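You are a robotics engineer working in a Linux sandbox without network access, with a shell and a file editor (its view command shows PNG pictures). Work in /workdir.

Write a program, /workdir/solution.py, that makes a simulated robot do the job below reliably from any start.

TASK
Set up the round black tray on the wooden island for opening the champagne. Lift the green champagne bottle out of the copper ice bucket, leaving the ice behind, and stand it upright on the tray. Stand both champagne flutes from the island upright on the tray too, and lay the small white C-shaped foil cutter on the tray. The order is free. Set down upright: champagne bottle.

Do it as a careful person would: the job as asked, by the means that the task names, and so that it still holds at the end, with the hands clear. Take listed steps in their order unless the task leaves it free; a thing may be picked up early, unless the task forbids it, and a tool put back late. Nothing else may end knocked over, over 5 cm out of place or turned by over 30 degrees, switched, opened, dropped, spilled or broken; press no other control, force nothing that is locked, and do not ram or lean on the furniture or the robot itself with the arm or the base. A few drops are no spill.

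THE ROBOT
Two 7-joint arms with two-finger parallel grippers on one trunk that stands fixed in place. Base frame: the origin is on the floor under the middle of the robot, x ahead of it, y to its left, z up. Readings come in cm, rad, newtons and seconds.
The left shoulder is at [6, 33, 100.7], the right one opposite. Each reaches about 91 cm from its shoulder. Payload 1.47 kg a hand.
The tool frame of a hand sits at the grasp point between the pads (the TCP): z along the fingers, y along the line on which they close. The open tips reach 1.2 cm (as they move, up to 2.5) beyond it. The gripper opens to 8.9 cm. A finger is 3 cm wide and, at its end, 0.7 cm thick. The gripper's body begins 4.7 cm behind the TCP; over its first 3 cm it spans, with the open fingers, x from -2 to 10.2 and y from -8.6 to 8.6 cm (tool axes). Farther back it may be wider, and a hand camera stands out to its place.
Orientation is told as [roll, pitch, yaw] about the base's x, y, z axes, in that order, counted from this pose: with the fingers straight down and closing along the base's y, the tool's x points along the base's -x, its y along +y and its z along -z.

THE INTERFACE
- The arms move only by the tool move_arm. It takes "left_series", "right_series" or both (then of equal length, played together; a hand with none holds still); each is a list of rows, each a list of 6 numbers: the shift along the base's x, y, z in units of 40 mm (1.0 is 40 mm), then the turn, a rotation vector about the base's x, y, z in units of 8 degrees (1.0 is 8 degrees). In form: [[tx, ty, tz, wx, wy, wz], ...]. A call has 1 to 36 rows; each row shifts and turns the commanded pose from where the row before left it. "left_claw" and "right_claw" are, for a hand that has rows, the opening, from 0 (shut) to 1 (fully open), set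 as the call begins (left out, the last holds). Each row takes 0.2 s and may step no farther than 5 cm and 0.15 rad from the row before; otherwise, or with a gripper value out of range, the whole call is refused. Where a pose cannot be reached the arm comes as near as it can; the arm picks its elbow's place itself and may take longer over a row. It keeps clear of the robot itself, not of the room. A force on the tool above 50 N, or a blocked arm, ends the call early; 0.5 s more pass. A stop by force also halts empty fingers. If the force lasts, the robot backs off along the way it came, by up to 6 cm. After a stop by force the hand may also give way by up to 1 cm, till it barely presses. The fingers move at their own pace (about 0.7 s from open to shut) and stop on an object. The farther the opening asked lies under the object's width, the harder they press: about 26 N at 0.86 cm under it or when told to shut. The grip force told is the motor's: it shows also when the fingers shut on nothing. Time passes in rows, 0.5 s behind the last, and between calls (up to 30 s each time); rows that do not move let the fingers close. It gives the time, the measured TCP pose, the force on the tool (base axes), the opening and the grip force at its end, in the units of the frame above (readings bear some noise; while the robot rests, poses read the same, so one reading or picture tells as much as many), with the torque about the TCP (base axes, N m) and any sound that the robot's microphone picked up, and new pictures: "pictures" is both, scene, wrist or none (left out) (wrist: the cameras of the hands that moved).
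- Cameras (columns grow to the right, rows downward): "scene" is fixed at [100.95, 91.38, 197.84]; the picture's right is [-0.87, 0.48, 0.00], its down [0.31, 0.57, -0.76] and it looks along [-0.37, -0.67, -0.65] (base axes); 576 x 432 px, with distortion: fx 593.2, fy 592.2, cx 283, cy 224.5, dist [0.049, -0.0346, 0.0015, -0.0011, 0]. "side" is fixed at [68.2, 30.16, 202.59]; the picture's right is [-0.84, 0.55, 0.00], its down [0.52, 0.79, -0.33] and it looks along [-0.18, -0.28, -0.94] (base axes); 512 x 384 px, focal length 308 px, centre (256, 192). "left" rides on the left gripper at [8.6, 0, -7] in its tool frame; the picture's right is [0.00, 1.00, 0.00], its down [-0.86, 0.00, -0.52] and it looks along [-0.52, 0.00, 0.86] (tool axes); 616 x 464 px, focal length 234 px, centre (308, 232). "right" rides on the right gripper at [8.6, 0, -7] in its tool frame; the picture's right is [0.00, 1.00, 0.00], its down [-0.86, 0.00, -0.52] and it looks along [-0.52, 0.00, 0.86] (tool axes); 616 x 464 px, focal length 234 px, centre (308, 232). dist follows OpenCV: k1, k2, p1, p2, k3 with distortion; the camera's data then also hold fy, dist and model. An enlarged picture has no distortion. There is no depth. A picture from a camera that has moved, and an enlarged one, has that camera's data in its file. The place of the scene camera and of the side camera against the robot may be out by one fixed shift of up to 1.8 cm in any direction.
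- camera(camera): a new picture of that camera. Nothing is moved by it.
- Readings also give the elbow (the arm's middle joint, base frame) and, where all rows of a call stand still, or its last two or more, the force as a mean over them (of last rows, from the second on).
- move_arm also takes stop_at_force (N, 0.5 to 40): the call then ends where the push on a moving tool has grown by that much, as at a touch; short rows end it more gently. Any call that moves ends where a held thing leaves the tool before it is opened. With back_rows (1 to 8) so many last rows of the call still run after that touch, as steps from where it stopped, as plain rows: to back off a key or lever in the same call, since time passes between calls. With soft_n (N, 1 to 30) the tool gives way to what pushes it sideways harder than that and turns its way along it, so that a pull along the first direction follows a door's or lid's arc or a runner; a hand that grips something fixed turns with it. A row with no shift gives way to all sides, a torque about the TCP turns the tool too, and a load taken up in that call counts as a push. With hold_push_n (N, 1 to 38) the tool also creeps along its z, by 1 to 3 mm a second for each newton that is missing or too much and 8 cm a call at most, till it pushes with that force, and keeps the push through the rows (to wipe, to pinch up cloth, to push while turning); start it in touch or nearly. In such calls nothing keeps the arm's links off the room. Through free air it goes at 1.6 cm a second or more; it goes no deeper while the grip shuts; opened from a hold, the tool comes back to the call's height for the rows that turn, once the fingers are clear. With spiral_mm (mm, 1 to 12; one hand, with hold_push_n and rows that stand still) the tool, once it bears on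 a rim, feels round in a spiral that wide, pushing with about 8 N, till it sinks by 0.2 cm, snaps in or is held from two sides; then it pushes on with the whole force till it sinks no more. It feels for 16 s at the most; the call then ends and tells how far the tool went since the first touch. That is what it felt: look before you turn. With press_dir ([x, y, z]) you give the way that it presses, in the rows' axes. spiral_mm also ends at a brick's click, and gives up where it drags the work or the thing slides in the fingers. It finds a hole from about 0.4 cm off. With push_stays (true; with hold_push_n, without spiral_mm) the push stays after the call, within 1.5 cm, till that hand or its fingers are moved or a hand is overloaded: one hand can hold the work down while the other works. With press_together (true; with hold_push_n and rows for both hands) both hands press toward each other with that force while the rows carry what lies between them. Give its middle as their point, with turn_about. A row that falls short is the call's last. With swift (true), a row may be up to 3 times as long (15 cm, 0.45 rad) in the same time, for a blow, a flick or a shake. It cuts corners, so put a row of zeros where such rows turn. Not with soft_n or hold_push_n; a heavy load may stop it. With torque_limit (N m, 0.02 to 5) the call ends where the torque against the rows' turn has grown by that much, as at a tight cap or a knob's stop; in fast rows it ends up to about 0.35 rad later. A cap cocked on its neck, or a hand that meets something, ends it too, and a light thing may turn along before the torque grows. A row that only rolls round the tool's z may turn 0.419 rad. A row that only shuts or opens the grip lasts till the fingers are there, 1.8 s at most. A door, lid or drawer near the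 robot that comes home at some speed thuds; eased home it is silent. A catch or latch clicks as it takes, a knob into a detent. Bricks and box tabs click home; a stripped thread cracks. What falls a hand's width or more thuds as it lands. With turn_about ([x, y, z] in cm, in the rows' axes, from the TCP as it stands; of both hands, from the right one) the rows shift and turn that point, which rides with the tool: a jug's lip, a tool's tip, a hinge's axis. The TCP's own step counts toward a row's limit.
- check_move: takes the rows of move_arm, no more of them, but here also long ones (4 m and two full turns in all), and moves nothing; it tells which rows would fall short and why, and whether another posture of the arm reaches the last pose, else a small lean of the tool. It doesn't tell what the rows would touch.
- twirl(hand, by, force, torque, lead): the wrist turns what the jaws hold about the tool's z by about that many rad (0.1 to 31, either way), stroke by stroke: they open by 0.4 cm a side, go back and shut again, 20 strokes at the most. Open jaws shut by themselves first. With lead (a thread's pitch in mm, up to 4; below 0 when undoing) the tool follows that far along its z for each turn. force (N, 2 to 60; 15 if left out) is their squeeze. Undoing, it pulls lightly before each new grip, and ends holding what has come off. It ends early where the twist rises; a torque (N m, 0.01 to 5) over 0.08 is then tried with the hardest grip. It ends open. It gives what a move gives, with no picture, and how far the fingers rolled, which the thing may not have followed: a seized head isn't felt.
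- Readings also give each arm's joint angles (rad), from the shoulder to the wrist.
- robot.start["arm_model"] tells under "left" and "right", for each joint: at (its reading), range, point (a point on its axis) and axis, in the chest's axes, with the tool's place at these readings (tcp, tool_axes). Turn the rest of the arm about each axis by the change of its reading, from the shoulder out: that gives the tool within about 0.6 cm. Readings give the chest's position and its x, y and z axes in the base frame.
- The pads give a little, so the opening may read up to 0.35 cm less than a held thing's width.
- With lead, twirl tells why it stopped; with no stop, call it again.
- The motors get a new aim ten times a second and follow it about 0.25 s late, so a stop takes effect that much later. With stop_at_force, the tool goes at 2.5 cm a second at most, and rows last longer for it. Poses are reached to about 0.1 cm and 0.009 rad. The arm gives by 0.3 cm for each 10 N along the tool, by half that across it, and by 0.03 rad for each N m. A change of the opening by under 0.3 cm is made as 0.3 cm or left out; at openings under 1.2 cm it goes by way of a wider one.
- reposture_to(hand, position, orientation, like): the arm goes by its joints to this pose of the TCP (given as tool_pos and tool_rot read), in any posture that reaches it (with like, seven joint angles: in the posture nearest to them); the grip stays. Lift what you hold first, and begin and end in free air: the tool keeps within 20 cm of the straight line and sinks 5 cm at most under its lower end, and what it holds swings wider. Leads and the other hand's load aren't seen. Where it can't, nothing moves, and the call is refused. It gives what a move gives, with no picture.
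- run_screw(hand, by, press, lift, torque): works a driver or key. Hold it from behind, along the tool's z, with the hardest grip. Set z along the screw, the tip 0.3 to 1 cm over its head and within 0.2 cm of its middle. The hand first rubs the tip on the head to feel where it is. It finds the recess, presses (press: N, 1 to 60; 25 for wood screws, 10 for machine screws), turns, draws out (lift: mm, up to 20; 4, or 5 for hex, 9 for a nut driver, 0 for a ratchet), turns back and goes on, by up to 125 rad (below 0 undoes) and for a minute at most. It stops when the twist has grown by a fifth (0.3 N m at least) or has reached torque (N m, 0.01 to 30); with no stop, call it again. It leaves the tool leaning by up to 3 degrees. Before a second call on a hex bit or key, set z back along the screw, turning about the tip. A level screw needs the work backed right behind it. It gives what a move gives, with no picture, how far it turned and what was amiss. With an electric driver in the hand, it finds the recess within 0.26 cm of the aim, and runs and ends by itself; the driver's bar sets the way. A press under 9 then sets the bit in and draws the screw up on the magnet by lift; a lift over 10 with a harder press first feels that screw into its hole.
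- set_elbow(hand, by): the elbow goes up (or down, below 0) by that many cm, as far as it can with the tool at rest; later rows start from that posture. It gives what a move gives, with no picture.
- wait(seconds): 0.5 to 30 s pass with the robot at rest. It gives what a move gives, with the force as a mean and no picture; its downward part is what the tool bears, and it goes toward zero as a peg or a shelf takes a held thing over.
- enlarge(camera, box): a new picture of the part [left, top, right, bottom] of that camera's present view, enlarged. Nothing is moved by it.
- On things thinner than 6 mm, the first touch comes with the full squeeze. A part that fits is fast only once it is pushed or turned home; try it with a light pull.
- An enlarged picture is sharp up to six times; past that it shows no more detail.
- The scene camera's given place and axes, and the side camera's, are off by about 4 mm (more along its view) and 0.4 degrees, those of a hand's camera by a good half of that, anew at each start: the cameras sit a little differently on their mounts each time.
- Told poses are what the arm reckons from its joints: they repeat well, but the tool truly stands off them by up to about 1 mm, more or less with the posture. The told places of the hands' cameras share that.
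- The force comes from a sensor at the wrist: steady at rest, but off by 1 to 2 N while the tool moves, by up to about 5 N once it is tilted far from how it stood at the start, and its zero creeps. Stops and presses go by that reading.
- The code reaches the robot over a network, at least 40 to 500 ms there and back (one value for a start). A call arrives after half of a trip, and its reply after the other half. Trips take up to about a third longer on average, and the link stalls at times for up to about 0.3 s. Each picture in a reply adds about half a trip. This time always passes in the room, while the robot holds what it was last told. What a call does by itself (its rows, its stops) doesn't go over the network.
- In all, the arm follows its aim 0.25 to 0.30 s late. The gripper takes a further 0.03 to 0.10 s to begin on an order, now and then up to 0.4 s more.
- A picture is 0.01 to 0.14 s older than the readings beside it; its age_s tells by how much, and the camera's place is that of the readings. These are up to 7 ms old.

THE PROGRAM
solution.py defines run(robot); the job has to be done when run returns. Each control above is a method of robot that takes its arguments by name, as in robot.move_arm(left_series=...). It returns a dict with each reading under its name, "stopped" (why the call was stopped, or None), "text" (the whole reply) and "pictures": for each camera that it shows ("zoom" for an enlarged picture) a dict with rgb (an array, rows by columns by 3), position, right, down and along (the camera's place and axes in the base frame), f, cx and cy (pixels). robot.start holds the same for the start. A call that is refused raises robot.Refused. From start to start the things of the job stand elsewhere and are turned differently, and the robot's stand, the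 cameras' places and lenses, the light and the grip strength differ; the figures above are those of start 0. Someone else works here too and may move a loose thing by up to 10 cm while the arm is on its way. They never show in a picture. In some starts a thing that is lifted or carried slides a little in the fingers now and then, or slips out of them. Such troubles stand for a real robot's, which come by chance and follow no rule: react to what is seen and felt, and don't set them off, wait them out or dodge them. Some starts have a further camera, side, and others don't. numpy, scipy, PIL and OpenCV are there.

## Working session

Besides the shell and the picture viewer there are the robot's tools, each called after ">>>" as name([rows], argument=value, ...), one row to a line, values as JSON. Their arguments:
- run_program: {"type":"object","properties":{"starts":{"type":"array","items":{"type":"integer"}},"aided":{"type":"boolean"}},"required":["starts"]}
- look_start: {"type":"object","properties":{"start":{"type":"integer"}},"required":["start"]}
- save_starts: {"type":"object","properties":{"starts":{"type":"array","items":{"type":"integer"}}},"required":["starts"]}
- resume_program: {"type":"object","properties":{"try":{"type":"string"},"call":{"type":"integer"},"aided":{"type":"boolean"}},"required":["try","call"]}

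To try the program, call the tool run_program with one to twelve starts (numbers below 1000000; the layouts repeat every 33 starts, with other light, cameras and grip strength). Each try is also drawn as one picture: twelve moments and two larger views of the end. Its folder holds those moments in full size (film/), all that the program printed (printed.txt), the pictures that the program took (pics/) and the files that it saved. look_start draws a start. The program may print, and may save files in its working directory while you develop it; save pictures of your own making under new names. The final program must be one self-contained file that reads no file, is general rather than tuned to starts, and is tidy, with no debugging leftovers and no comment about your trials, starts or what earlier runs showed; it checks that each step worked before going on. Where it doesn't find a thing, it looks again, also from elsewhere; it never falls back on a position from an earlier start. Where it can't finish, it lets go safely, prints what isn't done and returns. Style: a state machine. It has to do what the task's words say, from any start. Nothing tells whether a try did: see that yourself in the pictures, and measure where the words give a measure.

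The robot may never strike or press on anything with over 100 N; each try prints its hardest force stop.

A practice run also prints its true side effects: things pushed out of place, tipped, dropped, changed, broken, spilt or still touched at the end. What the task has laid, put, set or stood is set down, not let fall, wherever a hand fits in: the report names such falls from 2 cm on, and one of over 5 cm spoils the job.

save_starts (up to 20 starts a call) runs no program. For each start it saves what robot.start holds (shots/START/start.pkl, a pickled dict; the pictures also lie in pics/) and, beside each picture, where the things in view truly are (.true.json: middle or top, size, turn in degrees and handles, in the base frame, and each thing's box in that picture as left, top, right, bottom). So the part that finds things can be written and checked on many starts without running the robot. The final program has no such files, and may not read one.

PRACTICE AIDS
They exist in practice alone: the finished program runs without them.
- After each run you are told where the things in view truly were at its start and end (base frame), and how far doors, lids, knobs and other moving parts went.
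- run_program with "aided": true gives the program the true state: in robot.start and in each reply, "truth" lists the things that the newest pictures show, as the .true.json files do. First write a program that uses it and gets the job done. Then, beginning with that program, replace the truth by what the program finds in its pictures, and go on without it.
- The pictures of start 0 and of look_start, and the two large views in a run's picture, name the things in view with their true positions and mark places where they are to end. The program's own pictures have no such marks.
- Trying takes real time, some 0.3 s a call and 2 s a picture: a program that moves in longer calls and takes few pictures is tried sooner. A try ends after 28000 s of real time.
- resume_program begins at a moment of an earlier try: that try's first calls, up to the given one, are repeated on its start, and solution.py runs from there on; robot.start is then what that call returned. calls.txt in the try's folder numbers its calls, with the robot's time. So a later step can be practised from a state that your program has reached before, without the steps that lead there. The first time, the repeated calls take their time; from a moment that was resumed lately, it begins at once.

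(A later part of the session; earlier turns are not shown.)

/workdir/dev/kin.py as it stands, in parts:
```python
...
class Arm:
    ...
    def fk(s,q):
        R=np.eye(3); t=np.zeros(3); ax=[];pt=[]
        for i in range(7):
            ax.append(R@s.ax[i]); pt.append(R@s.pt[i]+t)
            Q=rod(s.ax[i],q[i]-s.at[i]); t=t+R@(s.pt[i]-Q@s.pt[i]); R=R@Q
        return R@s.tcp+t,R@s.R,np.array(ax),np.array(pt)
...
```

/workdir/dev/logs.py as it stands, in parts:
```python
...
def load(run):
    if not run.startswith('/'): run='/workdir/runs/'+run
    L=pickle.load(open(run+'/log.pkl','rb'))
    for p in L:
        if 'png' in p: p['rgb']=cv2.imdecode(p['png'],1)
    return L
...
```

```bash
cd /workdir && cat dev/harness.py && cat dev/kin.py && ls runs | tail -20 && ls dev
```

```text
# ======== development harness (not part of the final program) ========
import sys as _sys, pickle as _pickle, time as _time, traceback as _tb
np.set_printoptions(precision=2, suppress=True, linewidth=200)
_S = {'tag': 'start', 'truth': [], 'log': [], 'notes': []}
_NAMES = {'flute': 'champagne flute', 'bottle': 'champagne bottle', 'tray': 'round tray', 'foil cutter': 'foil cutter'}
def _err(kind, place):
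    out = []
    for t in _S['truth']:
        if t['name'] == _NAMES[kind.name]:
            a = np.radians(t['yaw']); c = np.array(t['centre'][:2])
            if kind is CUTTER: c = c + 1.3 * direction(a - QUARTER) + 0.5 * direction(a)
            out.append(np.r_[place[:2] - c, place[2] - t['foot_top_z'][0], wrapped(place[3] - a) * (kind is CUTTER), t['tilt']])
    return min(out, key=lambda e: np.hypot(*e[:2])) if out else None
class _Proxy:
    def __init__(s, robot): s.r, s.start, s.Refused, s.now = robot, robot.start, robot.Refused, robot.start; s.keep(robot.start)
    def keep(s, reply):
        for c, p in (reply.get('pictures') or {}).items():
            if c not in ('left', 'right'): continue
            _S['truth'] = reply.get('truth') or _S['truth']
            q = dict(p, cam=c, tag=_S['tag'], truth=reply.get('truth'), now={k: v for k, v in s.now.items() if k.startswith(('left_', 'right_', 'clock')) and 'joints allow' not in k})
            q['png'] = cv2.imencode('.png', q.pop('rgb'))[1]; _S['log'].append(q); print('    pic', len(_S['log']) - 1, c)
    def __getattr__(s, name):
        def call(**a):
            r = getattr(s.r, name)(**a)
            if 'clock' in r and name != 'camera':
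                s.now = r
                ex = [l[:150] for l in r['text'].split('\n') if not l.startswith(('left_', 'right_', 'chest', 'clock', 'stops so')) and 'joints allow' not in l]
                if any('heard' in l for l in ex): _S['notes'].append(_S['tag'] + ':' + [l for l in ex if 'heard' in l][0][6:])
                for h in ('left', 'right'):
                    if h + '_series' in a:
                        print(f"    t={r['clock']} {h[0]} p={r[h+'_tool_pos']} F={r[h+'_ft_force']} gap={r[h+'_finger_gap']} g={r[h+'_gripper_force']} q={np.array(r[h+'_joint angles'])} el={np.round(r[h+'_elbow'])} {ex or ''}")
            s.keep(r)
            return r
        return call
def _wrap_state(name):
    f = getattr(Job, name)
    def g(self):
        _S['tag'] = (self.thing.kind.name.split()[-1] + ' ' if self.thing else '') + name
        print('STATE', _S['tag'])
        if name in ('put_back', 'recover'): _S['notes'].append(_S['tag'])
        out = f(self)
        if name in ('grasp', 'close_in', 'set_down', 'release') and out is not None and out.__name__ != {'grasp': 'lift', 'close_in': 'grasp', 'set_down': 'release', 'release': 'choose'}[name]:
            _S['notes'].append(_S['tag'] + '->' + out.__name__)
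        return out
    g.__name__ = name
    setattr(Job, name, g)
for _n in 'unfold survey choose approach close_in grasp lift carry set_down put_back release recover finish'.split(): _wrap_state(_n)
def _wrap(owner, name, after):
    f = owner[name] if isinstance(owner, dict) else getattr(owner, name)
    def g(*a, **k):
        out = f(*a, **k); after(out, *a); return out
    owner.__setitem__(name, g) if isinstance(owner, dict) else setattr(owner, name, g)
_wrap(Job, 'note', lambda o, s, t, p: print('  NOTE', _S['tag'], '|', t.kind.name, p, 'err', _err(t.kind, p)))
_wrap(Job, 'track', lambda o, s, v: o and (print('  MOVED'), _S['notes'].append('moved@' + _S['tag'])))
_wrap(Job, 'hangs_well', lambda o, s, v: print('  HANGS', s.thing.kind.name, o, 'slide %.2f' % (s.grip[2] - s.first_height), 'err', _err(s.thing.kind, s.thing.place)))
_wrap(Job, 'plan_grip', lambda o, s, a, t: print('  PLAN', t.kind.name, hand_pose(t.place, o[0]), 'twist %.2f cost %.1f' % (hand_pose(t.place, o[0])[3] - a.bearing(t.place), o[1])))
_wrap(Job, 'plan_spot', lambda o, s: print('  SPOT', o, 'twist %.2f hazard %.1f' % (o[3] - s.arm.bearing(o), s.entry_hazard(s.arm, s.thing, o)), held_place(o, s.grip)[:2] - s.tray.place[:2]))
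_wrap(Job, 'route', lambda o, s, g: print('  ROUTE hazard %.1f' % s.hazard(s.arm, resampled(o, np.linspace(0, 1, 40)), s.arm.gap(), s.thing if s.holding else None, s.holding).max(), o[1:].ravel()))
_wrap(globals(), 'seek', lambda o, v, k, *a: len(v) > 1 and print('  SEEK', k.name, len(v), [(np.round(f.place[:3]).astype(int).tolist(), round(f.score, 2)) for f in o]))
_wrap(globals(), 'refine', lambda o, v, sc, c, r, st: st in (0.15, 0.25) and print('  FIT', _S['tag'], '%.2f' % o.score))
_run = run
def run(robot):
    out = _sys.stdout; _sys.stdout = open('debug.txt', 'w')
    try:
        _run(_Proxy(robot))
    except Exception:
        _tb.print_exc(file=out)
    finally:
        _pickle.dump(_S['log'], open('log.pkl', 'wb'))
        _sys.stdout.close(); _sys.stdout = out
        print([l.strip()[:130] for l in open('debug.txt') if l.startswith(('Trouble', 'Not', 'The'))][-4:], '; '.join(_S['notes'])[:500])
import numpy as np
from scipy.spatial.transform import Rotation as Rot
R0=np.diag([-1.,1,-1])
def rpy2R(r): return Rot.from_euler('xyz',r).as_matrix()@R0
def R2rpy(R): return Rot.from_matrix(R@R0).as_euler('xyz')
def toolR(az,pitch):
    "fingers toward azimuth az, pitch below horizontal, camera on top"
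    z=np.array([np.cos(az)*np.cos(pitch),np.sin(az)*np.cos(pitch),-np.sin(pitch)])
    y=np.array([np.sin(az),-np.cos(az),0])
    return np.column_stack([np.cross(y,z),y,z])
def rod(a,t):
    K=np.array([[0,-a[2],a[1]],[a[2],0,-a[0]],[-a[1],a[0],0]])
    return np.eye(3)+np.sin(t)*K+(1-np.cos(t))*K@K
class Arm:
    def __init__(s,start,hand):
        m=start['arm_model'][hand]; c=np.array(start['chest position'])
        s.at=np.array(m['at']); s.ax=np.array(m['axis']); s.ax/=np.linalg.norm(s.ax,axis=1)[:,None]
        s.pt=np.array(m['point'])+c; s.rng=np.array(m['range']); s.tcp=np.array(m['tcp'])+c
        s.R=Rot.from_matrix(np.array(m['tool_axes']).T).as_matrix()
    def fk(s,q):
        R=np.eye(3); t=np.zeros(3); ax=[];pt=[]
        for i in range(7):
            ax.append(R@s.ax[i]); pt.append(R@s.pt[i]+t)
            Q=rod(s.ax[i],q[i]-s.at[i]); t=t+R@(s.pt[i]-Q@s.pt[i]); R=R@Q
        return R@s.tcp+t,R@s.R,np.array(ax),np.array(pt)
    def ik(s,p,R,q0,n=100,pull=0.0):
        q=np.array(q0,float)
        for it in range(n):
            P,Q,ax,pt=s.fk(q)
            e=np.r_[(p-P)/30,Rot.from_matrix(R@Q.T).as_rotvec()]
            if np.abs(e).max()<1e-4: break
            J=np.vstack([np.cross(ax,P-pt).T/30,ax.T])
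            dq=J.T@np.linalg.solve(J@J.T+2e-3*np.eye(6),e)
            dq*=min(1,0.3/np.abs(dq).max())
            q=np.clip(q+dq,s.rng[:,0]+.02,s.rng[:,1]-.02)
        return q,np.linalg.norm(e[:3])*30,np.linalg.norm(e[3:])
009_start31
009_start5
009_start7
010_start23
011_start7
012_start0
012_start23
012_start3
013_start1
013_start10
013_start11
013_start12
013_start13
013_start2
013_start4
013_start5
013_start6
013_start7
013_start8
013_start9
__pycache__
base.py
build.sh
core.py
ev1.py
ev2.py
ev3.py
ev4.py
ev5.py
ev6.py
exp1.py
exp2.py
harness.py
kin.py
learn1.py
learn2.py
learn3.py
logs.py
see0.py
see1.py
stats.py
v1.py
v2.py
```

```bash
cd /workdir && grep -n -E "^STATE|^t=|Trouble" runs/013_start13/debug.txt | cut -c1-230 | head -110
```

```text
3:STATE unfold
6:STATE survey
30:STATE choose
31:STATE bottle approach
38:STATE bottle close_in
51:STATE bottle grasp
56:STATE bottle lift
61:STATE bottle carry
78:STATE bottle set_down
83:STATE bottle release
91:STATE bottle choose
97:STATE flute approach
104:STATE flute close_in
117:STATE flute grasp
121:STATE flute lift
127:STATE flute carry
152:STATE flute set_down
154:STATE flute release
160:STATE flute choose
163:STATE cutter approach
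173:STATE cutter close_in
186:STATE cutter grasp
190:STATE cutter lift
195:STATE cutter carry
209:STATE cutter set_down
211:STATE cutter release
217:STATE cutter choose
219:STATE flute approach
229:STATE flute close_in
242:STATE flute grasp
246:STATE flute lift
252:STATE flute carry
273:STATE flute set_down
275:STATE flute release
281:STATE flute choose
282:STATE flute survey
287:Trouble in survey: the left hand fell short
288:STATE flute recover
289:STATE flute choose
290:STATE flute survey
295:Trouble in survey: the left hand fell short
296:STATE flute recover
297:STATE flute choose
298:STATE flute survey
303:Trouble in survey: the left hand fell short
304:STATE flute recover
305:STATE flute choose
306:STATE flute survey
311:Trouble in survey: the left hand fell short
312:STATE flute recover
313:STATE flute choose
314:STATE flute survey
319:Trouble in survey: the left hand fell short
320:STATE flute recover
321:STATE flute choose
322:STATE flute survey
327:Trouble in survey: the left hand fell short
328:STATE flute recover
329:STATE flute choose
330:STATE flute survey
335:Trouble in survey: the left hand fell short
336:STATE flute recover
337:STATE flute choose
338:STATE flute survey
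343:Trouble in survey: the left hand fell short
344:STATE flute recover
345:STATE flute choose
346:STATE flute survey
351:Trouble in survey: the left hand fell short
352:STATE flute recover
353:STATE flute finish
```

```bash
cd /workdir && grep -E "^STATE|t=" runs/013_start13/debug.txt | sed -E 's/F=\[[^]]*\] //; s/g=[^ ]* //' | cut -c1-200 | head -135
```

```text
STATE unfold
    t=3.0 l p=[32.79, 30.27, 130.99] gap=8.87 q=[ 0.97 -0.41 -0.47  1.3  -0.23  2.2  -2.74] el=[  4.  41. 129.] 
    t=3.0 r p=[32.8, -30.38, 131.01] gap=8.87 q=[ 0.61 -0.36 -0.29  1.31 -0.13  2.17 -2.88] el=[  2. -38. 130.] 
STATE survey
    t=9.1 l p=[32.89, 30.28, 131.02] gap=8.87 q=[ 0.24 -0.33 -0.08  1.31 -0.03  2.17  0.04] el=[  2.  35. 130.] 
    t=9.1 r p=[32.87, -30.28, 131.02] gap=8.87 q=[-0.02 -0.33  0.07  1.31  0.03  2.17 -0.04] el=[  1. -32. 130.] 
    t=13.4 l p=[44.83, 36.06, 136.0] gap=8.87 q=[ 0.2  -0.61 -0.14  1.76 -0.18  1.22  0.12] el=[ -6.  36. 128.] 
    t=13.4 r p=[32.28, -47.41, 138.05] gap=8.87 q=[-0.26 -0.88 -0.07  1.89 -0.19  1.26  0.14] el=[-13. -28. 124.] 
    t=17.1 l p=[36.39, 26.84, 137.98] gap=8.87 q=[ 0.31 -0.93 -0.03  2.   -0.1   1.09  0.08] el=[-13.  39. 122.] 
    t=17.1 r p=[37.92, -29.78, 137.94] gap=8.87 q=[ 0.06 -0.9   0.02  2.    0.03  1.07 -0.01] el=[-14. -34. 123.] 
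    t=24.9 l p=[36.39, 26.85, 137.99] gap=8.87 q=[ 0.31 -0.93 -0.03  2.   -0.1   1.09  0.08] el=[-13.  39. 122.] 
    t=24.9 r p=[37.79, -29.89, 138.05] gap=8.87 q=[ 0.07 -0.9   0.01  1.99  0.03  1.08 -0.02] el=[-14. -34. 123.] 
STATE choose
STATE bottle approach
    t=27.0 r p=[45.97, -31.98, 132.28] gap=8.87 q=[ 0.04 -0.9  -0.01  2.43  0.02  0.34 -0.04] el=[-14. -34. 123.] 
    t=29.9 r p=[54.3, -33.97, 126.38] gap=8.87 q=[-0.01 -0.52 -0.01  2.6   0.02 -0.51 -0.02] el=[ -4. -33. 129.] 
STATE bottle close_in
    t=33.1 r p=[57.07, -34.08, 125.21] gap=8.87 q=[-0.01 -0.4  -0.01  2.54  0.02 -0.57 -0.02] el=[ -1. -33. 130.] 
    t=35.5 r p=[59.49, -33.96, 124.13] gap=8.87 q=[-0.01 -0.29 -0.    2.49  0.02 -0.62 -0.02] el=[  3. -33. 130.] 
    t=38.1 r p=[62.64, -34.0, 122.39] gap=8.87 q=[-0.   -0.16 -0.01  2.42  0.02 -0.68 -0.01] el=[  6. -33. 130.] 
STATE bottle grasp
    t=40.3 r p=[62.6, -34.02, 122.4] gap=3.55 q=[-0.01 -0.16 -0.01  2.42  0.02 -0.68 -0.01] el=[  6. -33. 130.] 
    t=41.8 r p=[62.6, -34.03, 122.39] gap=3.84 q=[-0.01 -0.16 -0.01  2.42  0.02 -0.68 -0.01] el=[  6. -33. 130.] 
    t=45.1 r p=[62.6, -34.04, 123.65] gap=3.84 q=[-0.01 -0.18 -0.01  2.4   0.02 -0.65 -0.02] el=[  6. -33. 130.] ["stopped in row 12 (right hand): the force on the tool changed by as much as was asked
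    t=46.9 r p=[62.59, -34.03, 123.65] gap=3.4 q=[-0.01 -0.18 -0.01  2.4   0.02 -0.65 -0.01] el=[  6. -33. 130.] 
STATE bottle lift
    t=49.8 r p=[62.6, -34.01, 125.63] gap=3.4 q=[-0.01 -0.21 -0.    2.36  0.02 -0.58 -0.02] el=[  5. -33. 130.] 
    t=53.1 r p=[62.69, -34.08, 139.94] gap=3.4 q=[-0.04 -0.28  0.02  2.01  0.04 -0.16 -0.03] el=[  3. -33. 130.] 
STATE bottle carry
    t=57.4 r p=[65.57, -26.86, 140.01] gap=3.4 q=[-0.71 -0.24  0.71  1.9  -0.03 -0.14  0.19] el=[  6. -28. 130.] 
    t=60.2 r p=[68.68, -19.6, 139.92] gap=3.4 q=[-1.33 -0.3   1.35  1.75 -0.07 -0.12  0.37] el=[  9. -24. 129.] 
    t=63.6 r p=[70.79, -12.41, 139.88] gap=3.4 q=[-1.65 -0.36  1.72  1.58 -0.06 -0.07  0.41] el=[ 12. -22. 128.] 
    t=66.4 r p=[73.02, -4.9, 139.93] gap=3.4 q=[-2.11 -0.37  2.32  1.36 -0.01 -0.04  0.28] el=[ 16. -23. 127.] 
STATE bottle set_down
    t=72.0 r p=[72.95, -4.87, 118.92] gap=3.4 q=[-1.97 -0.56  2.2   1.83  0.1  -0.59  0.36] el=[ 17. -18. 124.] 
    t=76.6 r p=[73.0, -4.82, 115.05] gap=3.4 q=[-1.99 -0.64  2.21  1.86  0.12 -0.67  0.41] el=[ 18. -16. 122.] ["stopped in row 18 (right hand): the force on the tool changed by as much as was asked; 
    t=78.1 r p=[73.0, -4.8, 115.04] gap=3.4 q=[-1.99 -0.64  2.21  1.86  0.12 -0.67  0.41] el=[ 18. -16. 122.] 
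    t=79.6 r p=[72.99, -4.8, 115.04] gap=3.4 q=[-1.99 -0.64  2.21  1.86  0.12 -0.67  0.41] el=[ 18. -16. 122.] 
STATE bottle release
    t=81.9 r p=[73.04, -4.79, 115.04] gap=3.84 q=[-1.99 -0.64  2.21  1.86  0.12 -0.67  0.41] el=[ 18. -16. 122.] 
    t=84.6 r p=[73.04, -4.83, 113.63] gap=3.84 q=[-1.99 -0.67  2.21  1.87  0.13 -0.71  0.42] el=[ 18. -16. 122.] 
    t=86.5 r p=[73.04, -4.84, 113.66] gap=8.87 q=[-1.99 -0.67  2.21  1.87  0.13 -0.71  0.42] el=[ 18. -16. 122.] 
    t=88.9 r p=[65.25, -6.86, 117.51] gap=8.87 q=[-1.66 -0.38  2.03  2.17  0.22 -0.74  0.18] el=[ 12. -20. 127.] 
STATE bottle choose
    t=93.9 r p=[37.81, -29.81, 138.08] gap=8.87 q=[-1.51  0.53  2.72  1.29  2.12 -1.61 -2.5 ] el=[  9. -44. 128.] 
STATE flute approach
    t=96.2 l p=[42.16, 30.93, 128.7] gap=8.87 q=[ 0.21 -0.99 -0.09  2.39 -0.18  0.7   0.11] el=[-15.  38. 121.] 
    t=99.0 l p=[47.93, 34.93, 119.38] gap=8.87 q=[ 0.04 -0.86 -0.1   2.66 -0.26  0.22  0.19] el=[-13.  34. 124.] 
STATE flute close_in
    t=101.8 l p=[49.09, 34.96, 118.37] gap=8.87 q=[ 0.03 -0.81 -0.1   2.66 -0.26  0.17  0.2 ] el=[-11.  34. 125.] 
    t=104.3 l p=[50.68, 35.1, 116.38] gap=8.87 q=[ 0.01 -0.72 -0.1   2.68 -0.27  0.07  0.21] el=[ -9.  34. 126.] 
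    t=106.8 l p=[52.95, 35.27, 113.7] gap=8.87 q=[-0.02 -0.59 -0.08  2.68 -0.28 -0.07  0.22] el=[ -6.  33. 128.] 
STATE flute grasp
    t=108.7 l p=[52.97, 35.23, 113.71] gap=5.68 q=[-0.02 -0.59 -0.08  2.68 -0.27 -0.07  0.22] el=[ -6.  33. 128.] 
STATE flute lift
    t=111.6 l p=[53.0, 35.21, 115.71] gap=5.68 q=[ 0.01 -0.62 -0.1   2.63 -0.27  0.    0.21] el=[ -7.  34. 128.] 
    t=113.3 l p=[52.9, 35.24, 117.77] gap=5.68 q=[ 0.02 -0.64 -0.1   2.59 -0.26  0.06  0.2 ] el=[ -7.  34. 127.] 
STATE flute carry
    t=117.0 l p=[59.04, 29.3, 117.8] gap=5.68 q=[ 0.22 -0.4  -0.17  2.42 -0.21  0.    0.14] el=[ -0.  35. 130.] 
    t=120.0 l p=[65.12, 23.37, 117.72] gap=5.68 q=[ 0.66 -0.18 -0.48  2.22 -0.02 -0.04 -0.08] el=[  7.  35. 130.] 
    t=123.1 l p=[71.16, 17.45, 117.84] gap=5.68 q=[ 1.36  0.19 -1.15  1.83  1.17  0.23 -1.06] el=[ 12.  27. 129.] 
    t=126.0 l p=[77.26, 11.53, 117.68] gap=5.68 q=[ 1.01  0.49 -0.95  1.48  1.37  0.51 -1.11] el=[ 18.  21. 125.] 
    t=128.9 l p=[83.34, 5.58, 117.79] gap=5.68 q=[ 0.71  0.79 -0.82  0.99  1.43  0.71 -1.02] el=[ 26.  21. 119.] 
STATE flute set_down
    t=134.3 l p=[83.33, 5.57, 114.11] gap=5.68 q=[ 0.75  0.79 -0.82  1.09  1.52  0.67 -1.14] el=[ 26.  20. 119.] ["stopped in row 16 (left hand): the force on the tool changed by as much as was asked;
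STATE flute release
    t=136.0 l p=[83.33, 5.57, 114.11] gap=8.87 q=[ 0.75  0.79 -0.82  1.09  1.52  0.67 -1.14] el=[ 26.  20. 119.] 
    t=138.3 l p=[78.86, 8.96, 120.35] gap=8.87 q=[ 0.85  0.56 -0.88  1.28  1.39  0.7  -1.13] el=[ 21.  22. 124.] 
STATE flute choose
STATE cutter approach
    t=140.9 l p=[78.88, 8.95, 120.41] gap=3.2 q=[ 0.85  0.56 -0.88  1.27  1.38  0.7  -1.12] el=[ 21.  22. 124.] 
    t=143.5 l p=[69.25, 17.06, 115.29] gap=3.2 q=[ 1.42  0.25 -1.33  1.76  0.79  0.61 -0.74] el=[ 12.  25. 129.] 
    t=146.4 l p=[62.38, 22.97, 110.41] gap=3.2 q=[ 1.67  0.43 -1.73  1.81  0.56  0.99 -0.32] el=[ 10.  21. 128.] 
    t=149.3 l p=[55.91, 30.33, 102.36] gap=3.2 q=[ 1.33  0.46 -1.53  1.76  0.46  1.38 -0.16] el=[ 14.  21. 127.] 
STATE cutter close_in
    t=152.6 l p=[55.85, 30.73, 100.37] gap=3.2 q=[ 1.34  0.47 -1.53  1.83  0.49  1.32 -0.12] el=[ 14.  21. 127.] 
    t=155.2 l p=[55.83, 30.74, 96.52] gap=3.2 q=[ 1.31  0.51 -1.48  1.9   0.54  1.24 -0.17] el=[ 15.  20. 126.] 
    t=157.9 l p=[55.78, 30.72, 94.68] gap=3.2 q=[ 1.3   0.52 -1.45  1.94  0.56  1.19 -0.18] el=[ 15.  20. 126.] 
STATE cutter grasp
    t=162.3 l p=[55.84, 30.76, 90.49] gap=3.16 q=[ 1.23  0.55 -1.35  2.    0.61  1.1  -0.21] el=[ 16.  19. 125.] ["stopped in row 17 (left hand): the force on the tool changed by as much as was asked;
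    t=163.9 l p=[55.82, 30.73, 90.7] gap=3.2 q=[ 1.24  0.55 -1.36  1.99  0.61  1.1  -0.21] el=[ 16.  19. 125.] 
    t=165.8 l p=[55.82, 30.74, 90.69] gap=1.48 q=[ 1.24  0.55 -1.36  1.99  0.61  1.1  -0.21] el=[ 16.  19. 125.] 
STATE cutter lift
    t=167.9 l p=[55.79, 30.7, 92.72] gap=1.48 q=[ 1.27  0.52 -1.4   1.97  0.56  1.14 -0.18] el=[ 16.  20. 126.] 
    t=169.6 l p=[55.79, 30.78, 94.74] gap=1.48 q=[ 1.29  0.5  -1.43  1.94  0.54  1.19 -0.17] el=[ 15.  20. 126.] 
STATE cutter carry
    t=173.0 l p=[58.54, 23.2, 94.68] gap=1.48 q=[ 1.23  0.59 -1.29  1.77  0.59  1.25 -0.11] el=[ 17.  18. 124.] 
    t=175.8 l p=[61.13, 15.84, 94.65] gap=1.48 q=[ 1.16  0.69 -1.17  1.57  0.65  1.31 -0.06] el=[ 18.  16. 122.] 
    t=178.7 l p=[63.82, 8.24, 94.67] gap=1.48 q=[ 1.03  0.81 -1.02  1.27  0.68  1.42  0.02] el=[ 22.  16. 119.] 
STATE cutter set_down
    t=184.1 l p=[63.88, 8.32, 91.08] gap=1.48 q=[ 1.05  0.85 -1.03  1.34  0.73  1.34 -0.01] el=[ 22.  14. 118.] ["stopped in row 16 (left hand): the force on the tool changed by as much as was asked; 
STATE cutter release
    t=185.9 l p=[63.79, 8.29, 91.09] gap=3.16 q=[ 1.05  0.85 -1.03  1.34  0.72  1.34 -0.01] el=[ 22.  14. 118.] 
    t=188.5 l p=[63.78, 8.24, 103.1] gap=3.16 q=[ 0.92  0.78 -1.01  1.01  0.64  1.63  0.09] el=[ 23.  18. 120.] 
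STATE cutter choose
STATE flute approach
    t=191.2 l p=[63.79, 8.23, 103.01] gap=8.84 q=[ 0.92  0.78 -1.01  1.01  0.64  1.63  0.08] el=[ 23.  18. 120.] 
    t=193.8 l p=[62.95, 21.62, 111.27] gap=8.84 q=[ 1.34  0.52 -1.46  1.5   0.46  1.29  0.21] el=[ 14.  20. 126.] 
    t=197.3 l p=[60.37, 35.05, 118.31] gap=8.84 q=[ 1.72  0.42 -2.    1.73  0.4   1.09 -0.03] el=[  9.  22. 128.] 
    t=200.5 l p=[65.98, 43.88, 119.44] gap=8.84 q=[ 2.02  0.22 -2.19  2.08  0.8   0.1  -0.64] el=[  8.  28. 130.] 
STATE flute close_in
    t=203.4 l p=[66.95, 43.93, 118.34] gap=8.84 q=[ 1.98  0.17 -2.12  2.07  0.75  0.06 -0.61] el=[  9.  29. 130.] 
    t=205.8 l p=[68.55, 44.17, 116.34] gap=8.84 q=[ 1.79  0.07 -1.92  2.08  0.53 -0.05 -0.45] el=[ 11.  32. 130.] 
    t=208.9 l p=[70.75, 44.54, 113.82] gap=8.84 q=[ 1.07  0.27 -1.22  1.91  1.34  0.07 -1.09] el=[ 15.  27. 128.] 
STATE flute grasp
    t=210.9 l p=[70.72, 44.56, 113.83] gap=5.64 q=[ 1.07  0.26 -1.23  1.91  1.33  0.07 -1.09] el=[ 15.  27. 128.] 
STATE flute lift
    t=213.7 l p=[70.74, 44.54, 115.8] gap=5.64 q=[ 1.16  0.28 -1.34  1.91  1.2   0.12 -0.95] el=[ 14.  27. 129.] 
    t=215.4 l p=[70.74, 44.57, 117.83] gap=5.64 q=[ 1.23  0.3  -1.45  1.88  1.12  0.18 -0.85] el=[ 14.  26. 128.] 
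STATE flute carry
    t=218.9 l p=[71.81, 37.15, 117.95] gap=5.64 q=[ 1.33  0.3  -1.44  1.88  1.09  0.17 -0.83] el=[ 13.  25. 128.] 
    t=221.7 l p=[73.01, 29.74, 117.79] gap=5.64 q=[ 1.33  0.33 -1.33  1.83  1.13  0.18 -0.85] el=[ 14.  24. 128.] 
    t=224.5 l p=[74.26, 22.35, 117.96] gap=5.64 q=[ 1.29  0.39 -1.22  1.75  1.13  0.22 -0.81] el=[ 14.  22. 127.] 
    t=227.3 l p=[75.27, 14.91, 118.01] gap=5.64 q=[ 1.22  0.45 -1.1   1.64  1.18  0.27 -0.84] el=[ 15.  21. 126.] 
STATE flute set_down
    t=232.8 l p=[75.25, 14.79, 114.18] gap=5.64 q=[ 1.18  0.46 -1.01  1.67  1.35  0.2  -1.02] el=[ 16.  20. 126.] ["stopped in row 16 (left hand): the force on the tool changed by as much as was asked
STATE flute release
    t=234.8 l p=[75.25, 14.86, 114.19] gap=8.87 q=[ 1.17  0.46 -1.01  1.68  1.36  0.2  -1.02] el=[ 16.  20. 126.] 
    t=237.1 l p=[69.89, 16.25, 120.55] gap=8.87 q=[ 1.68  0.27 -1.48  1.85  0.94  0.2  -0.71] el=[ 10.  24. 129.] 
STATE flute choose
STATE flute survey
    t=242.1 l p=[36.38, 26.87, 138.06] gap=8.87 q=[ 2.46  0.99 -2.94  1.94  0.74  1.35 -0.55] el=[-10.  18. 121.] 
    t=244.0 l p=[35.11, 28.13, 135.38] gap=8.87 q=[ 2.42  0.79 -2.9   1.68  0.54  1.7  -0.45] el=[ -6.  21. 125.] ['right hand out of reach, approached as far as the arm can: row 4 (row 4: joint 6 at 
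    t=244.0 r p=[36.45, -29.92, 136.12] gap=8.87 q=[-2.22  0.17  2.62  0.94  2.88 -1.66 -2.98] el=[  8. -35. 130.] ['right hand out of reach, approached as far as the arm can: row 4 (row 4: joint 6 at
STATE flute recover
STATE flute choose
STATE flute survey
    t=246.2 l p=[36.39, 26.86, 138.12] gap=8.87 q=[ 2.46  0.99 -2.94  1.95  0.75  1.34 -0.55] el=[-10.  19. 121.] 
    t=247.4 l p=[35.92, 27.28, 137.21] gap=8.87 q=[ 2.44  0.93 -2.94  1.86  0.67  1.46 -0.51] el=[ -9.  19. 122.] ['right hand out of reach, approached as far as the arm can: row 2 (row 2: joint 6, 7 
    t=247.4 r p=[36.3, -29.92, 135.88] gap=8.87 q=[-2.58  0.15  2.84  0.95  3.   -1.64 -3.05] el=[  7. -34. 130.] ['right hand out of reach, approached as far as the arm can: row 2 (row 2: joint 6, 7 
STATE flute recover
STATE flute choose
STATE flute survey
    t=249.0 l p=[36.38, 26.87, 137.96] gap=8.87 q=[ 2.46  0.99 -2.94  1.95  0.74  1.35 -0.55] el=[-10.  18. 121.] 
    t=250.3 l p=[35.92, 27.28, 137.08] gap=8.87 q=[ 2.44  0.93 -2.93  1.86  0.68  1.47 -0.51] el=[ -9.  19. 122.] ['right hand out of reach, approached as far as the arm can: row 2 (row 2: joint 6, 7 
```

```bash
cd /workdir && python3 -c "
import pickle,numpy as np
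np.set_printoptions(precision=2,suppress=True,linewidth=200)
s=pickle.load(open('shots/0/start.pkl','rb'))
for h in ('left','right'):
    m=s['arm_model'][h]
    for k in m: print(h,k,np.array(m[k]).tolist() if not isinstance(m[k],str) else m[k])
print([k for k in s])
print(s['text'][:3000])
"
```

```text
left at [1.15454, -0.46443, -0.43302, 1.65283, -0.20036, 1.90974, -2.44608]
left range [[-3.05433, 3.05433], [-2.02458, 2.05949], [-3.05433, 3.05433], [-0.05236, 3.15905], [-3.05433, 3.05433], [-1.65806, 3.10669], [-3.05433, 3.05433]]
left point [[6.0, 33.0, 0.0], [6.0, 33.0, 0.0], [0.69, 45.0, 26.2], [4.43, 42.0, 28.33], [28.3, 24.1, 46.86], [28.3, 24.1, 46.86], [34.13, 19.24, 37.16]]
left axis [[0.0, 0.0, -1.0], [0.9146, 0.4044, 0.0], [0.1811, -0.4096, -0.8941], [0.6785, 0.7102, -0.1879], [-0.7244, 0.6042, -0.3318], [0.6406, 0.7679, -0.0001], [0.0006, -0.0003, 1.0]]
left slides [False, False, False, False, False, False, False]
left tcp [34.12, 19.24, 22.18]
left tool_axes [[-1.0, -0.0003, 0.0006], [-0.0003, 1.0, 0.0003], [-0.0006, 0.0003, -1.0]]
right at [0.78261, -0.18605, -0.14992, 1.4673, -0.02845, 1.85773, -2.51397]
right range [[-3.05433, 3.05433], [-2.02458, 2.05949], [-3.05433, 3.05433], [-0.05236, 3.15905], [-3.05433, 3.05433], [-1.65806, 3.10669], [-3.05433, 3.05433]]
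right point [[6.0, -33.0, 0.0], [6.0, -33.0, 0.0], [2.16, -36.82, 28.79], [6.33, -33.78, 29.75], [31.28, -15.98, 46.89], [31.28, -15.98, 46.89], [37.43, -11.51, 37.19]]
right axis [[0.0, 0.0, 1.0], [-0.7051, 0.7091, 0.0], [-0.1312, -0.1304, 0.9827], [-0.5931, 0.8046, 0.0276], [0.7766, 0.5627, 0.2834], [-0.5868, 0.8097, 0.0003], [0.0002, 0.0005, -1.0]]
right slides [False, False, False, False, False, False, False]
right tcp [37.44, -11.5, 22.21]
right tool_axes [[-1.0, 0.0005, -0.0002], [0.0005, 1.0, 0.0005], [0.0002, 0.0005, -1.0]]
['stopped', 'text', 'clock', 'left_tool_pos', 'left_tool_rot', 'left_ft_force', 'left_wrist_torque', 'left_finger_gap', 'left_gripper_force', 'left_joint angles', 'left_elbow', 'right_tool_pos', 'right_tool_rot', 'right_ft_force', 'right_wrist_torque', 'right_finger_gap', 'right_gripper_force', 'right_joint angles', 'right_elbow', 'chest position', 'chest axes', 'pictures', 'arm_model']
clock: 0.0
left_tool_pos: [34.12, 19.22, 122.88]
left_tool_rot: [0.0, 0.0, 0.0]
left_ft_force: [0.0, 0.0, 0.0]
left_wrist_torque: [0.0, 0.0, 0.0]
left_finger_gap: 8.88
left_gripper_force: 0.0
left_joint angles: [1.154, -0.464, -0.433, 1.653, -0.201, 1.909, -2.445]
left_elbow: [4.4, 41.99, 129.02]
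right_tool_pos: [37.45, -11.53, 122.93]
right_tool_rot: [0.0, 0.0, 0.0]
right_ft_force: [0.0, 0.0, 0.0]
right_wrist_torque: [0.0, 0.0, 0.0]
right_finger_gap: 8.88
right_gripper_force: 0.1
right_joint angles: [0.782, -0.187, -0.15, 1.468, -0.028, 1.857, -2.513]
right_elbow: [6.31, -33.79, 130.5]
chest position: [-0.0, -0.01, 100.68]
chest axes: [[1.0, 0.0, 0.0], [0.0, 1.0, 0.0], [0.0, 0.0, 1.0]]
```

```bash
cd /workdir && grep -E "^STATE|t=|SPOT|PLAN|Trouble" runs/013_start8/debug.txt | sed -E 's/F=\[[^]]*\] //; s/g=[^ ]* //' | cut -c1-170 | sed -n '48,150p'
```

```text
  PLAN flute [ 83.87  27.77 113.06   0.23   0.35] twist 0.30 cost 0.6
  PLAN flute [ 60.91  40.96 113.06   0.14   0.35] twist 0.00 cost 0.3
  PLAN foil cutter [54.04 25.67 90.39 -0.26  1.57] twist -0.06 cost 0.1
STATE cutter approach
  PLAN foil cutter [54.04 25.67 90.39 -0.26  1.57] twist -0.06 cost 0.1
    t=81.3 l p=[36.31, 26.79, 137.95] gap=3.2 q=[ 0.18 -0.93  0.01  2.    0.02  1.09 -0.02] el=[-14.  37. 123.] 
    t=83.4 l p=[42.2, 26.44, 126.1] gap=3.15 q=[ 0.19 -0.74 -0.02  2.09  0.02  1.14 -0.05] el=[-10.  36. 126.] 
    t=86.2 l p=[48.17, 26.02, 114.26] gap=3.15 q=[ 0.19 -0.41 -0.03  2.04  0.01  1.19 -0.08] el=[ -1.  34. 130.] 
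    t=88.6 l p=[54.04, 25.77, 102.34] gap=3.2 q=[ 0.18  0.03 -0.04  1.85  0.01  1.27 -0.11] el=[ 12.  32. 130.] 
STATE cutter close_in
    t=90.8 l p=[54.53, 25.56, 99.69] gap=3.15 q=[ 0.18  0.05 -0.03  1.89 -0.    1.19 -0.13] el=[ 13.  32. 130.] 
    t=92.9 l p=[54.49, 25.54, 95.99] gap=3.15 q=[ 0.18  0.07 -0.03  1.97  0.01  1.09 -0.14] el=[ 13.  32. 130.] 
    t=95.2 l p=[54.44, 25.5, 93.95] gap=3.15 q=[ 0.18  0.09 -0.03  2.01  0.    1.04 -0.11] el=[ 14.  32. 129.] 
STATE cutter grasp
    t=98.8 l p=[54.47, 25.51, 90.52] gap=3.15 q=[ 0.18  0.14 -0.03  2.06  0.    0.94 -0.12] el=[ 15.  31. 129.] ["stopped in row 15 (left hand): the force on the tool cha
    t=100.1 l p=[54.45, 25.49, 90.72] gap=3.2 q=[ 0.18  0.13 -0.03  2.06  0.    0.95 -0.12] el=[ 15.  32. 129.] 
    t=101.5 l p=[54.45, 25.49, 90.71] gap=1.25 q=[ 0.18  0.13 -0.03  2.06  0.    0.95 -0.12] el=[ 15.  32. 129.] 
STATE cutter lift
    t=103.4 l p=[54.44, 25.52, 92.75] gap=1.25 q=[ 0.18  0.1  -0.03  2.03  0.01  1.   -0.12] el=[ 14.  32. 129.] 
    t=104.8 l p=[54.39, 25.5, 94.65] gap=1.25 q=[ 0.18  0.09 -0.03  2.    0.    1.06 -0.11] el=[ 14.  32. 129.] 
STATE cutter carry
  SPOT [64.    4.48 91.11  0.31  1.57] twist 0.77 hazard 0.5 [-10.   2.]
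    t=107.4 l p=[57.68, 18.47, 94.8] gap=1.25 q=[0.26 0.24 0.01 1.8  0.   1.11 0.2 ] el=[ 18.  30. 128.] 
    t=109.5 l p=[60.75, 11.5, 94.69] gap=1.25 q=[ 0.36  0.41  0.02  1.55 -0.02  1.18  0.5 ] el=[ 22.  27. 125.] 
    t=111.6 l p=[64.01, 4.5, 94.66] gap=1.25 q=[ 0.45  0.65  0.01  1.18 -0.01  1.31  0.78] el=[ 26.  23. 121.] 
STATE cutter set_down
    t=115.9 l p=[64.0, 4.47, 91.1] gap=1.25 q=[ 0.45  0.67  0.01  1.26 -0.01  1.22  0.78] el=[ 26.  23. 120.] ["stopped in row 16 (left hand): the force on the tool chang
STATE cutter release
    t=117.4 l p=[64.0, 4.47, 91.1] gap=3.2 q=[ 0.45  0.67  0.01  1.26 -0.01  1.22  0.78] el=[ 26.  23. 120.] 
    t=119.8 l p=[63.97, 4.47, 103.07] gap=3.2 q=[ 0.45  0.69  0.01  0.88 -0.01  1.57  0.77] el=[ 26.  23. 120.] 
STATE cutter choose
  PLAN flute [ 83.87  27.77 113.06   0.23   0.35] twist 0.30 cost 0.6
  PLAN flute [ 60.91  40.96 113.06   0.14   0.35] twist 0.00 cost 0.3
STATE flute approach
  PLAN flute [ 60.91  40.96 113.06   0.14   0.35] twist 0.00 cost 0.3
    t=122.0 l p=[63.97, 4.48, 103.08] gap=8.85 q=[ 0.45  0.69  0.01  0.88 -0.01  1.57  0.77] el=[ 26.  23. 120.] 
    t=124.4 l p=[58.34, 16.29, 111.52] gap=8.85 q=[ 0.54  0.08 -0.09  1.61 -0.36  1.28  1.17] el=[ 13.  30. 129.] 
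    t=127.0 l p=[51.4, 28.24, 117.84] gap=8.85 q=[ 0.49 -0.45 -0.14  2.09 -0.65  1.08  1.03] el=[ -1.  37. 129.] 
    t=129.6 l p=[54.53, 39.98, 118.74] gap=8.85 q=[ 0.23 -0.57 -0.47  2.43 -1.34  0.05  1.1 ] el=[ -5.  38. 128.] 
STATE flute close_in
    t=131.8 l p=[56.11, 40.33, 117.49] gap=8.88 q=[ 0.12 -0.46 -0.42  2.36 -1.53 -0.04  1.32] el=[ -2.  36. 129.] 
    t=133.7 l p=[58.0, 40.52, 115.74] gap=8.85 q=[ 0.26 -0.38 -0.53  2.25 -1.91 -0.03  1.7 ] el=[  0.  37. 130.] 
    t=135.5 l p=[60.66, 40.85, 113.47] gap=8.85 q=[ 0.55 -0.3  -0.77  2.16 -2.19  0.03  1.97] el=[  4.  39. 130.] 
STATE flute grasp
    t=137.2 l p=[60.66, 40.86, 113.44] gap=5.55 q=[ 0.54 -0.3  -0.76  2.17 -2.18  0.04  1.97] el=[  3.  39. 130.] 
STATE flute lift
    t=139.3 l p=[60.67, 40.88, 115.38] gap=5.45 q=[ 0.36 -0.28 -0.61  2.15 -2.01 -0.03  1.83] el=[  3.  37. 130.] 
    t=140.8 l p=[60.65, 40.86, 117.49] gap=5.45 q=[ 0.13 -0.28 -0.43  2.18 -1.66 -0.09  1.51] el=[  3.  36. 130.] 
STATE flute carry
  SPOT [ 83.14   0.43 114.91  -0.7    0.35] twist -0.30 hazard 0.2 [ 9.39 -0.08]
    t=143.5 l p=[64.4, 34.17, 118.58] gap=5.4 q=[ 0.28 -0.18 -0.46  2.13 -1.3  -0.13  1.17] el=[  6.  35. 130.] 
STATE flute put_back
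    t=147.5 l p=[64.46, 34.13, 115.0] gap=5.4 q=[ 0.73 -0.15 -0.86  1.98 -2.25 -0.08  2.1 ] el=[  8.  37. 130.] ["stopped in row 16 (left hand): the force on the tool cha
STATE flute release
    t=149.3 l p=[64.46, 34.13, 114.99] gap=8.88 q=[ 0.73 -0.15 -0.86  1.98 -2.25 -0.08  2.1 ] el=[  8.  37. 130.] 
    t=151.4 l p=[57.94, 34.08, 120.6] gap=8.88 q=[ 0.38 -0.48 -0.49  2.34 -1.15  0.03  0.93] el=[ -2.  39. 129.] 
STATE flute choose
  PLAN flute [ 83.91  27.71 113.11   0.38   0.45] twist 0.45 cost 1.4
  PLAN flute [ 64.21  34.3  113.52   0.02   0.35] twist -0.00 cost 0.3
STATE flute approach
  PLAN flute [ 64.21  34.3  113.52   0.02   0.35] twist -0.00 cost 0.3
    t=153.7 l p=[57.67, 34.12, 119.22] gap=8.88 q=[ 0.26 -0.45 -0.41  2.36 -1.22 -0.04  1.02] el=[ -2.  37. 129.] 
STATE flute close_in
    t=155.9 l p=[59.73, 34.21, 117.15] gap=8.88 q=[-0.45 -0.31  0.16  2.29 -1.33 -0.28  1.27] el=[  3.  30. 130.] 
    t=157.8 l p=[61.69, 34.25, 115.59] gap=8.88 q=[-0.68 -0.26  0.4   2.33 -1.02 -0.34  1.01] el=[  5.  30. 130.] 
    t=159.7 l p=[64.28, 34.35, 113.35] gap=8.88 q=[-0.97 -0.19  0.76  2.34 -0.66 -0.38  0.68] el=[  8.  29. 130.] 
STATE flute grasp
    t=161.4 l p=[64.28, 34.33, 113.4] gap=5.55 q=[-0.98 -0.19  0.76  2.34 -0.66 -0.38  0.68] el=[  8.  29. 130.] 
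STATE flute lift
    t=163.5 l p=[64.31, 34.34, 115.43] gap=5.55 q=[-0.8  -0.19  0.57  2.28 -0.85 -0.31  0.84] el=[  7.  30. 130.] 
    t=165.0 l p=[64.26, 34.26, 117.33] gap=5.55 q=[-0.48 -0.17  0.25  2.19 -1.12 -0.24  1.09] el=[  7.  32. 130.] 
STATE flute carry
  SPOT [ 83.14   0.43 113.95  -0.7    0.35] twist -0.30 hazard 0.2 [ 9.39 -0.08]
    t=168.0 l p=[67.99, 27.55, 117.52] gap=5.55 q=[ 0.   -0.02 -0.11  2.02 -1.24 -0.22  1.15] el=[ 10.  34. 130.] 
    t=170.2 l p=[71.86, 20.67, 117.47] gap=5.55 q=[ 0.32  0.22 -0.38  1.58 -1.95 -0.35  1.94] el=[ 17.  31. 128.] 
    t=172.3 l p=[75.63, 13.96, 117.44] gap=5.55 q=[ 0.36  0.47 -0.42  1.23 -1.95 -0.51  2.03] el=[ 23.  29. 125.] 
    t=174.5 l p=[78.29, 8.84, 117.38] gap=5.55 q=[ 0.3   0.92 -0.63  0.42 -1.98 -0.8   2.48] el=[ 32.  28. 115.] ['left hand out of reach, approached as far as the arm ca
    t=175.9 l p=[78.31, 8.71, 117.25] gap=5.55 q=[ 0.36  0.91 -0.82  0.52 -1.76 -0.83  2.39] el=[ 31.  28. 116.] ['left hand out of reach, approached as far as the arm ca
Trouble in carry: the left hand fell short
STATE flute recover
STATE flute put_back
    t=179.6 l p=[78.24, 8.69, 113.78] gap=5.55 q=[ 0.5   0.75 -0.76  1.02 -1.58 -0.7   1.93] el=[ 28.  25. 119.] ["stopped in row 15 (left hand): the force on the tool ch
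STATE flute release
    t=181.3 l p=[78.25, 8.7, 113.79] gap=8.88 q=[ 0.5   0.76 -0.76  1.   -1.59 -0.71  1.95] el=[ 28.  25. 119.] 
    t=183.3 l p=[72.64, 11.97, 119.49] gap=8.88 q=[ 0.61  0.5  -0.82  1.26 -1.69 -0.74  1.91] el=[ 22.  26. 125.] 
STATE flute choose
  PLAN flute [ 83.85  27.91 113.06  -0.07   0.35] twist 0.00 cost 0.3
STATE flute approach
  PLAN flute [ 83.85  27.91 113.06  -0.07   0.35] twist 0.00 cost 0.3
    t=185.8 l p=[67.89, 20.1, 121.1] gap=8.88 q=[ 1.08  0.28 -1.22  1.45 -2.28 -0.53  2.48] el=[ 15.  27. 128.] 
    t=188.1 l p=[77.35, 28.24, 118.7] gap=8.88 q=[ 0.57  0.53 -0.98  1.25 -1.91 -0.53  2.27] el=[ 23.  27. 124.] 
STATE flute close_in
    t=190.2 l p=[79.0, 28.15, 117.36] gap=8.88 q=[ 0.52  0.58 -0.94  1.21 -1.86 -0.52  2.25] el=[ 24.  27. 124.] 
    t=192.0 l p=[80.97, 28.11, 115.77] gap=8.88 q=[ 0.46  0.67 -0.92  1.12 -1.81 -0.53  2.25] el=[ 26.  28. 122.] 
    t=193.8 l p=[83.64, 27.95, 113.44] gap=8.88 q=[ 0.38  0.8  -0.92  0.96 -1.77 -0.55  2.31] el=[ 29.  28. 119.] 
STATE flute grasp
    t=195.9 l p=[83.69, 27.95, 113.4] gap=5.67 q=[ 0.38  0.8  -0.92  0.96 -1.77 -0.55  2.32] el=[ 29.  28. 119.] 
STATE flute lift
    t=198.1 l p=[83.72, 27.98, 115.35] gap=5.67 q=[ 0.34  0.88 -1.03  0.74 -1.82 -0.65  2.53] el=[ 30.  29. 117.] 
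    t=199.6 l p=[83.63, 27.95, 116.43] gap=5.67 q=[ 0.27  0.97 -1.19  0.52 -1.77 -0.76  2.72] el=[ 32.  31. 116.] ['left hand out of reach, approached as far as the arm c
STATE flute carry
  SPOT [ 69.64   8.24 113.79  -0.07   0.35] twist 0.30 hazard 0.0 [-4.  8.]
    t=202.2 l p=[77.18, 23.81, 117.34] gap=5.67 q=[ 0.74  0.58 -1.12  1.31 -1.81 -0.51  2.25] el=[ 22.  24. 124.] 
```

```bash
cd /workdir && cat dev/logs.py && python3 - <<'E'
import sys,pickle,numpy as np
sys.path.insert(0,'dev')
from logs import load
L=load('013_start13')
print(len(L)); print(L[20]['now'].keys())
E
ls runs/013_start13; head -c 1500 runs/013_start13/calls.txt
```

```text
import pickle, cv2, numpy as np, glob
def load(run):
    if not run.startswith('/'): run='/workdir/runs/'+run
    L=pickle.load(open(run+'/log.pkl','rb'))
    for p in L:
        if 'png' in p: p['rgb']=cv2.imdecode(p['png'],1)
    return L
def tile(ims,out,cols=4,W=480,labels=None):
    H=W*3//4; o=[]
    for i,im in enumerate(ims):
        s=min(W/im.shape[1],H/im.shape[0]); im=cv2.resize(im,None,fx=s,fy=s,interpolation=cv2.INTER_AREA if s<1 else cv2.INTER_CUBIC)[:H,:W]
        if im.ndim==2: im=np.dstack([im]*3)
        c=np.zeros((H,W,3),np.uint8); c[:im.shape[0],:im.shape[1]]=im[:,:,::-1]
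        if labels: cv2.putText(c,labels[i],(4,14),0,0.45,(255,0,255),1)
        o.append(c)
    while len(o)%cols: o.append(o[0]*0)
    cv2.imwrite(out,np.vstack([np.hstack(o[i:i+cols]) for i in range(0,len(o),cols)]))
64
dict_keys(['clock', 'left_tool_pos', 'left_tool_rot', 'left_ft_force', 'left_wrist_torque', 'left_finger_gap', 'left_gripper_force', 'left_joint angles', 'left_elbow', 'right_tool_pos', 'right_tool_rot', 'right_ft_force', 'right_wrist_torque', 'right_finger_gap', 'right_gripper_force', 'right_joint angles', 'right_elbow'])
calls.txt
debug.txt
film
film.png
log.pkl
pics
printed.txt
solution.py
1 3.0 s move_arm
2 9.1 s move_arm
3 9.5 s camera
4 10.1 s camera
5 13.4 s move_arm
6 13.7 s camera
7 14.3 s camera
8 17.1 s move_arm
9 17.5 s camera
10 18.1 s camera
11 24.9 s move_arm
12 27.0 s move_arm
13 27.4 s camera
14 29.9 s move_arm
15 30.3 s camera
16 30.9 s camera
17 33.1 s move_arm
18 33.5 s camera
19 35.5 s move_arm
20 35.9 s camera
21 38.1 s move_arm
22 40.3 s move_arm
23 41.8 s move_arm
24 45.1 s move_arm
25 46.9 s move_arm
26 49.8 s move_arm
27 53.1 s move_arm
28 53.5 s camera
29 54.1 s camera
30 57.4 s move_arm
31 57.8 s camera
32 60.2 s move_arm
33 60.5 s camera
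34 63.6 s move_arm
35 64.0 s camera
36 66.4 s move_arm
37 66.8 s camera
38 67.4 s camera
39 72.0 s move_arm
40 76.6 s move_arm
41 78.1 s move_arm
42 79.6 s move_arm
43 81.9 s move_arm
44 84.6 s move_arm
45 86.5 s move_arm
46 88.9 s move_arm
47 89.2 s camera
48 93.9 s move_arm
49 96.2 s move_arm
50 96.5 s camera
51 99.0 s move_arm
52 99.3 s camera
53 100.0 s camera
54 101.8 s move_arm
55 102.2 s camera
56 104.3 s move_arm
57 104.7 s camera
58 106.8 s move_arm
59 108.7 s move_arm
60 109.3 s camera
61 111.6 s move_arm
62 113.3 s move_arm
63 113.7 s camera
64 114.3 s camera
65 117.0 s move_arm
66 117.4 s camera
67 120.0 s move_arm
68 120.4 s camera
69 123.1 s move_arm
70 123.5 s camera
71 126.0 s move_arm
72 126.4 s camera
73 128.9 s move_arm
74 129.3 s camera
75 129.9 s camera
76 134.3 s move_arm
77 136.0 s move_arm
78 138.3 s move_arm
79 138.7 s camera
80 140.9 s move_arm
81 143.5 s move_arm
82 143.9 s c
```

```bash
cd /workdir && cat > dev/iktest.py <<'E'
import sys,pickle,numpy as np,glob,os
sys.path.insert(0,'dev')
from kin import *
np.set_printoptions(precision=2,suppress=True,linewidth=200)
pairs=[]
for run in sorted(glob.glob('runs/013_*')+glob.glob('runs/012_*')):
    S=int(run.split('start')[1]); st=pickle.load(open(f'shots/{S}/start.pkl','rb'))
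    L=pickle.load(open(run+'/log.pkl','rb'))
    for h in('left','right'):
        A=Arm(st,h); P=[p for p in L if p['cam']==h]
        for a,b in zip(P,P[1:]):
            if a['tag']==b['tag'] and a['tag'].split()[-1] in('carry','approach','close_in'):
                qa,qb=np.array(a['now'][h+'_joint angles']),np.array(b['now'][h+'_joint angles'])
                if np.abs(qa-qb).max()>0.05 and b['now']['clock']-a['now']['clock']<4.5: pairs.append((A,qa,qb,run,a['tag']))
print(len(pairs))
def sim(A,qa,qb,lam,scale,n=12,W=np.ones(7)):
    pa,Ra,_,_=A.fk(qa); pb,Rb,_,_=A.fk(qb); rv=Rot.from_matrix(Rb@Ra.T).as_rotvec(); q=qa.copy()
    for t in np.linspace(0,1,n+1)[1:]:
        p=pa+t*(pb-pa); R=Rot.from_rotvec(t*rv).as_matrix()@Ra
        for it in range(8):
            P,Q,ax,pt=A.fk(q); e=np.r_[(p-P)/scale,Rot.from_matrix(R@Q.T).as_rotvec()]
            if np.abs(e).max()<2e-4: break
            J=np.vstack([np.cross(ax,P-pt).T/scale,ax.T])*W
            q=q+W*(J.T@np.linalg.solve(J@J.T+lam*np.eye(6),e))
    return q
sel=pairs[::3]
E=[]
for A,qa,qb,run,tag in sel:
    q=sim(A,qa,qb,1e-4,50); E.append(np.abs(q-qb).max())
    if E[-1]>0.25 and len(E)<90: print(run[5:],tag,qa,qb,q)
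E=np.array(E); print(np.percentile(E,[50,75,90,97]))
E
python3 dev/iktest.py
```

```text
432
[0.01 0.01 0.02 0.07]
```

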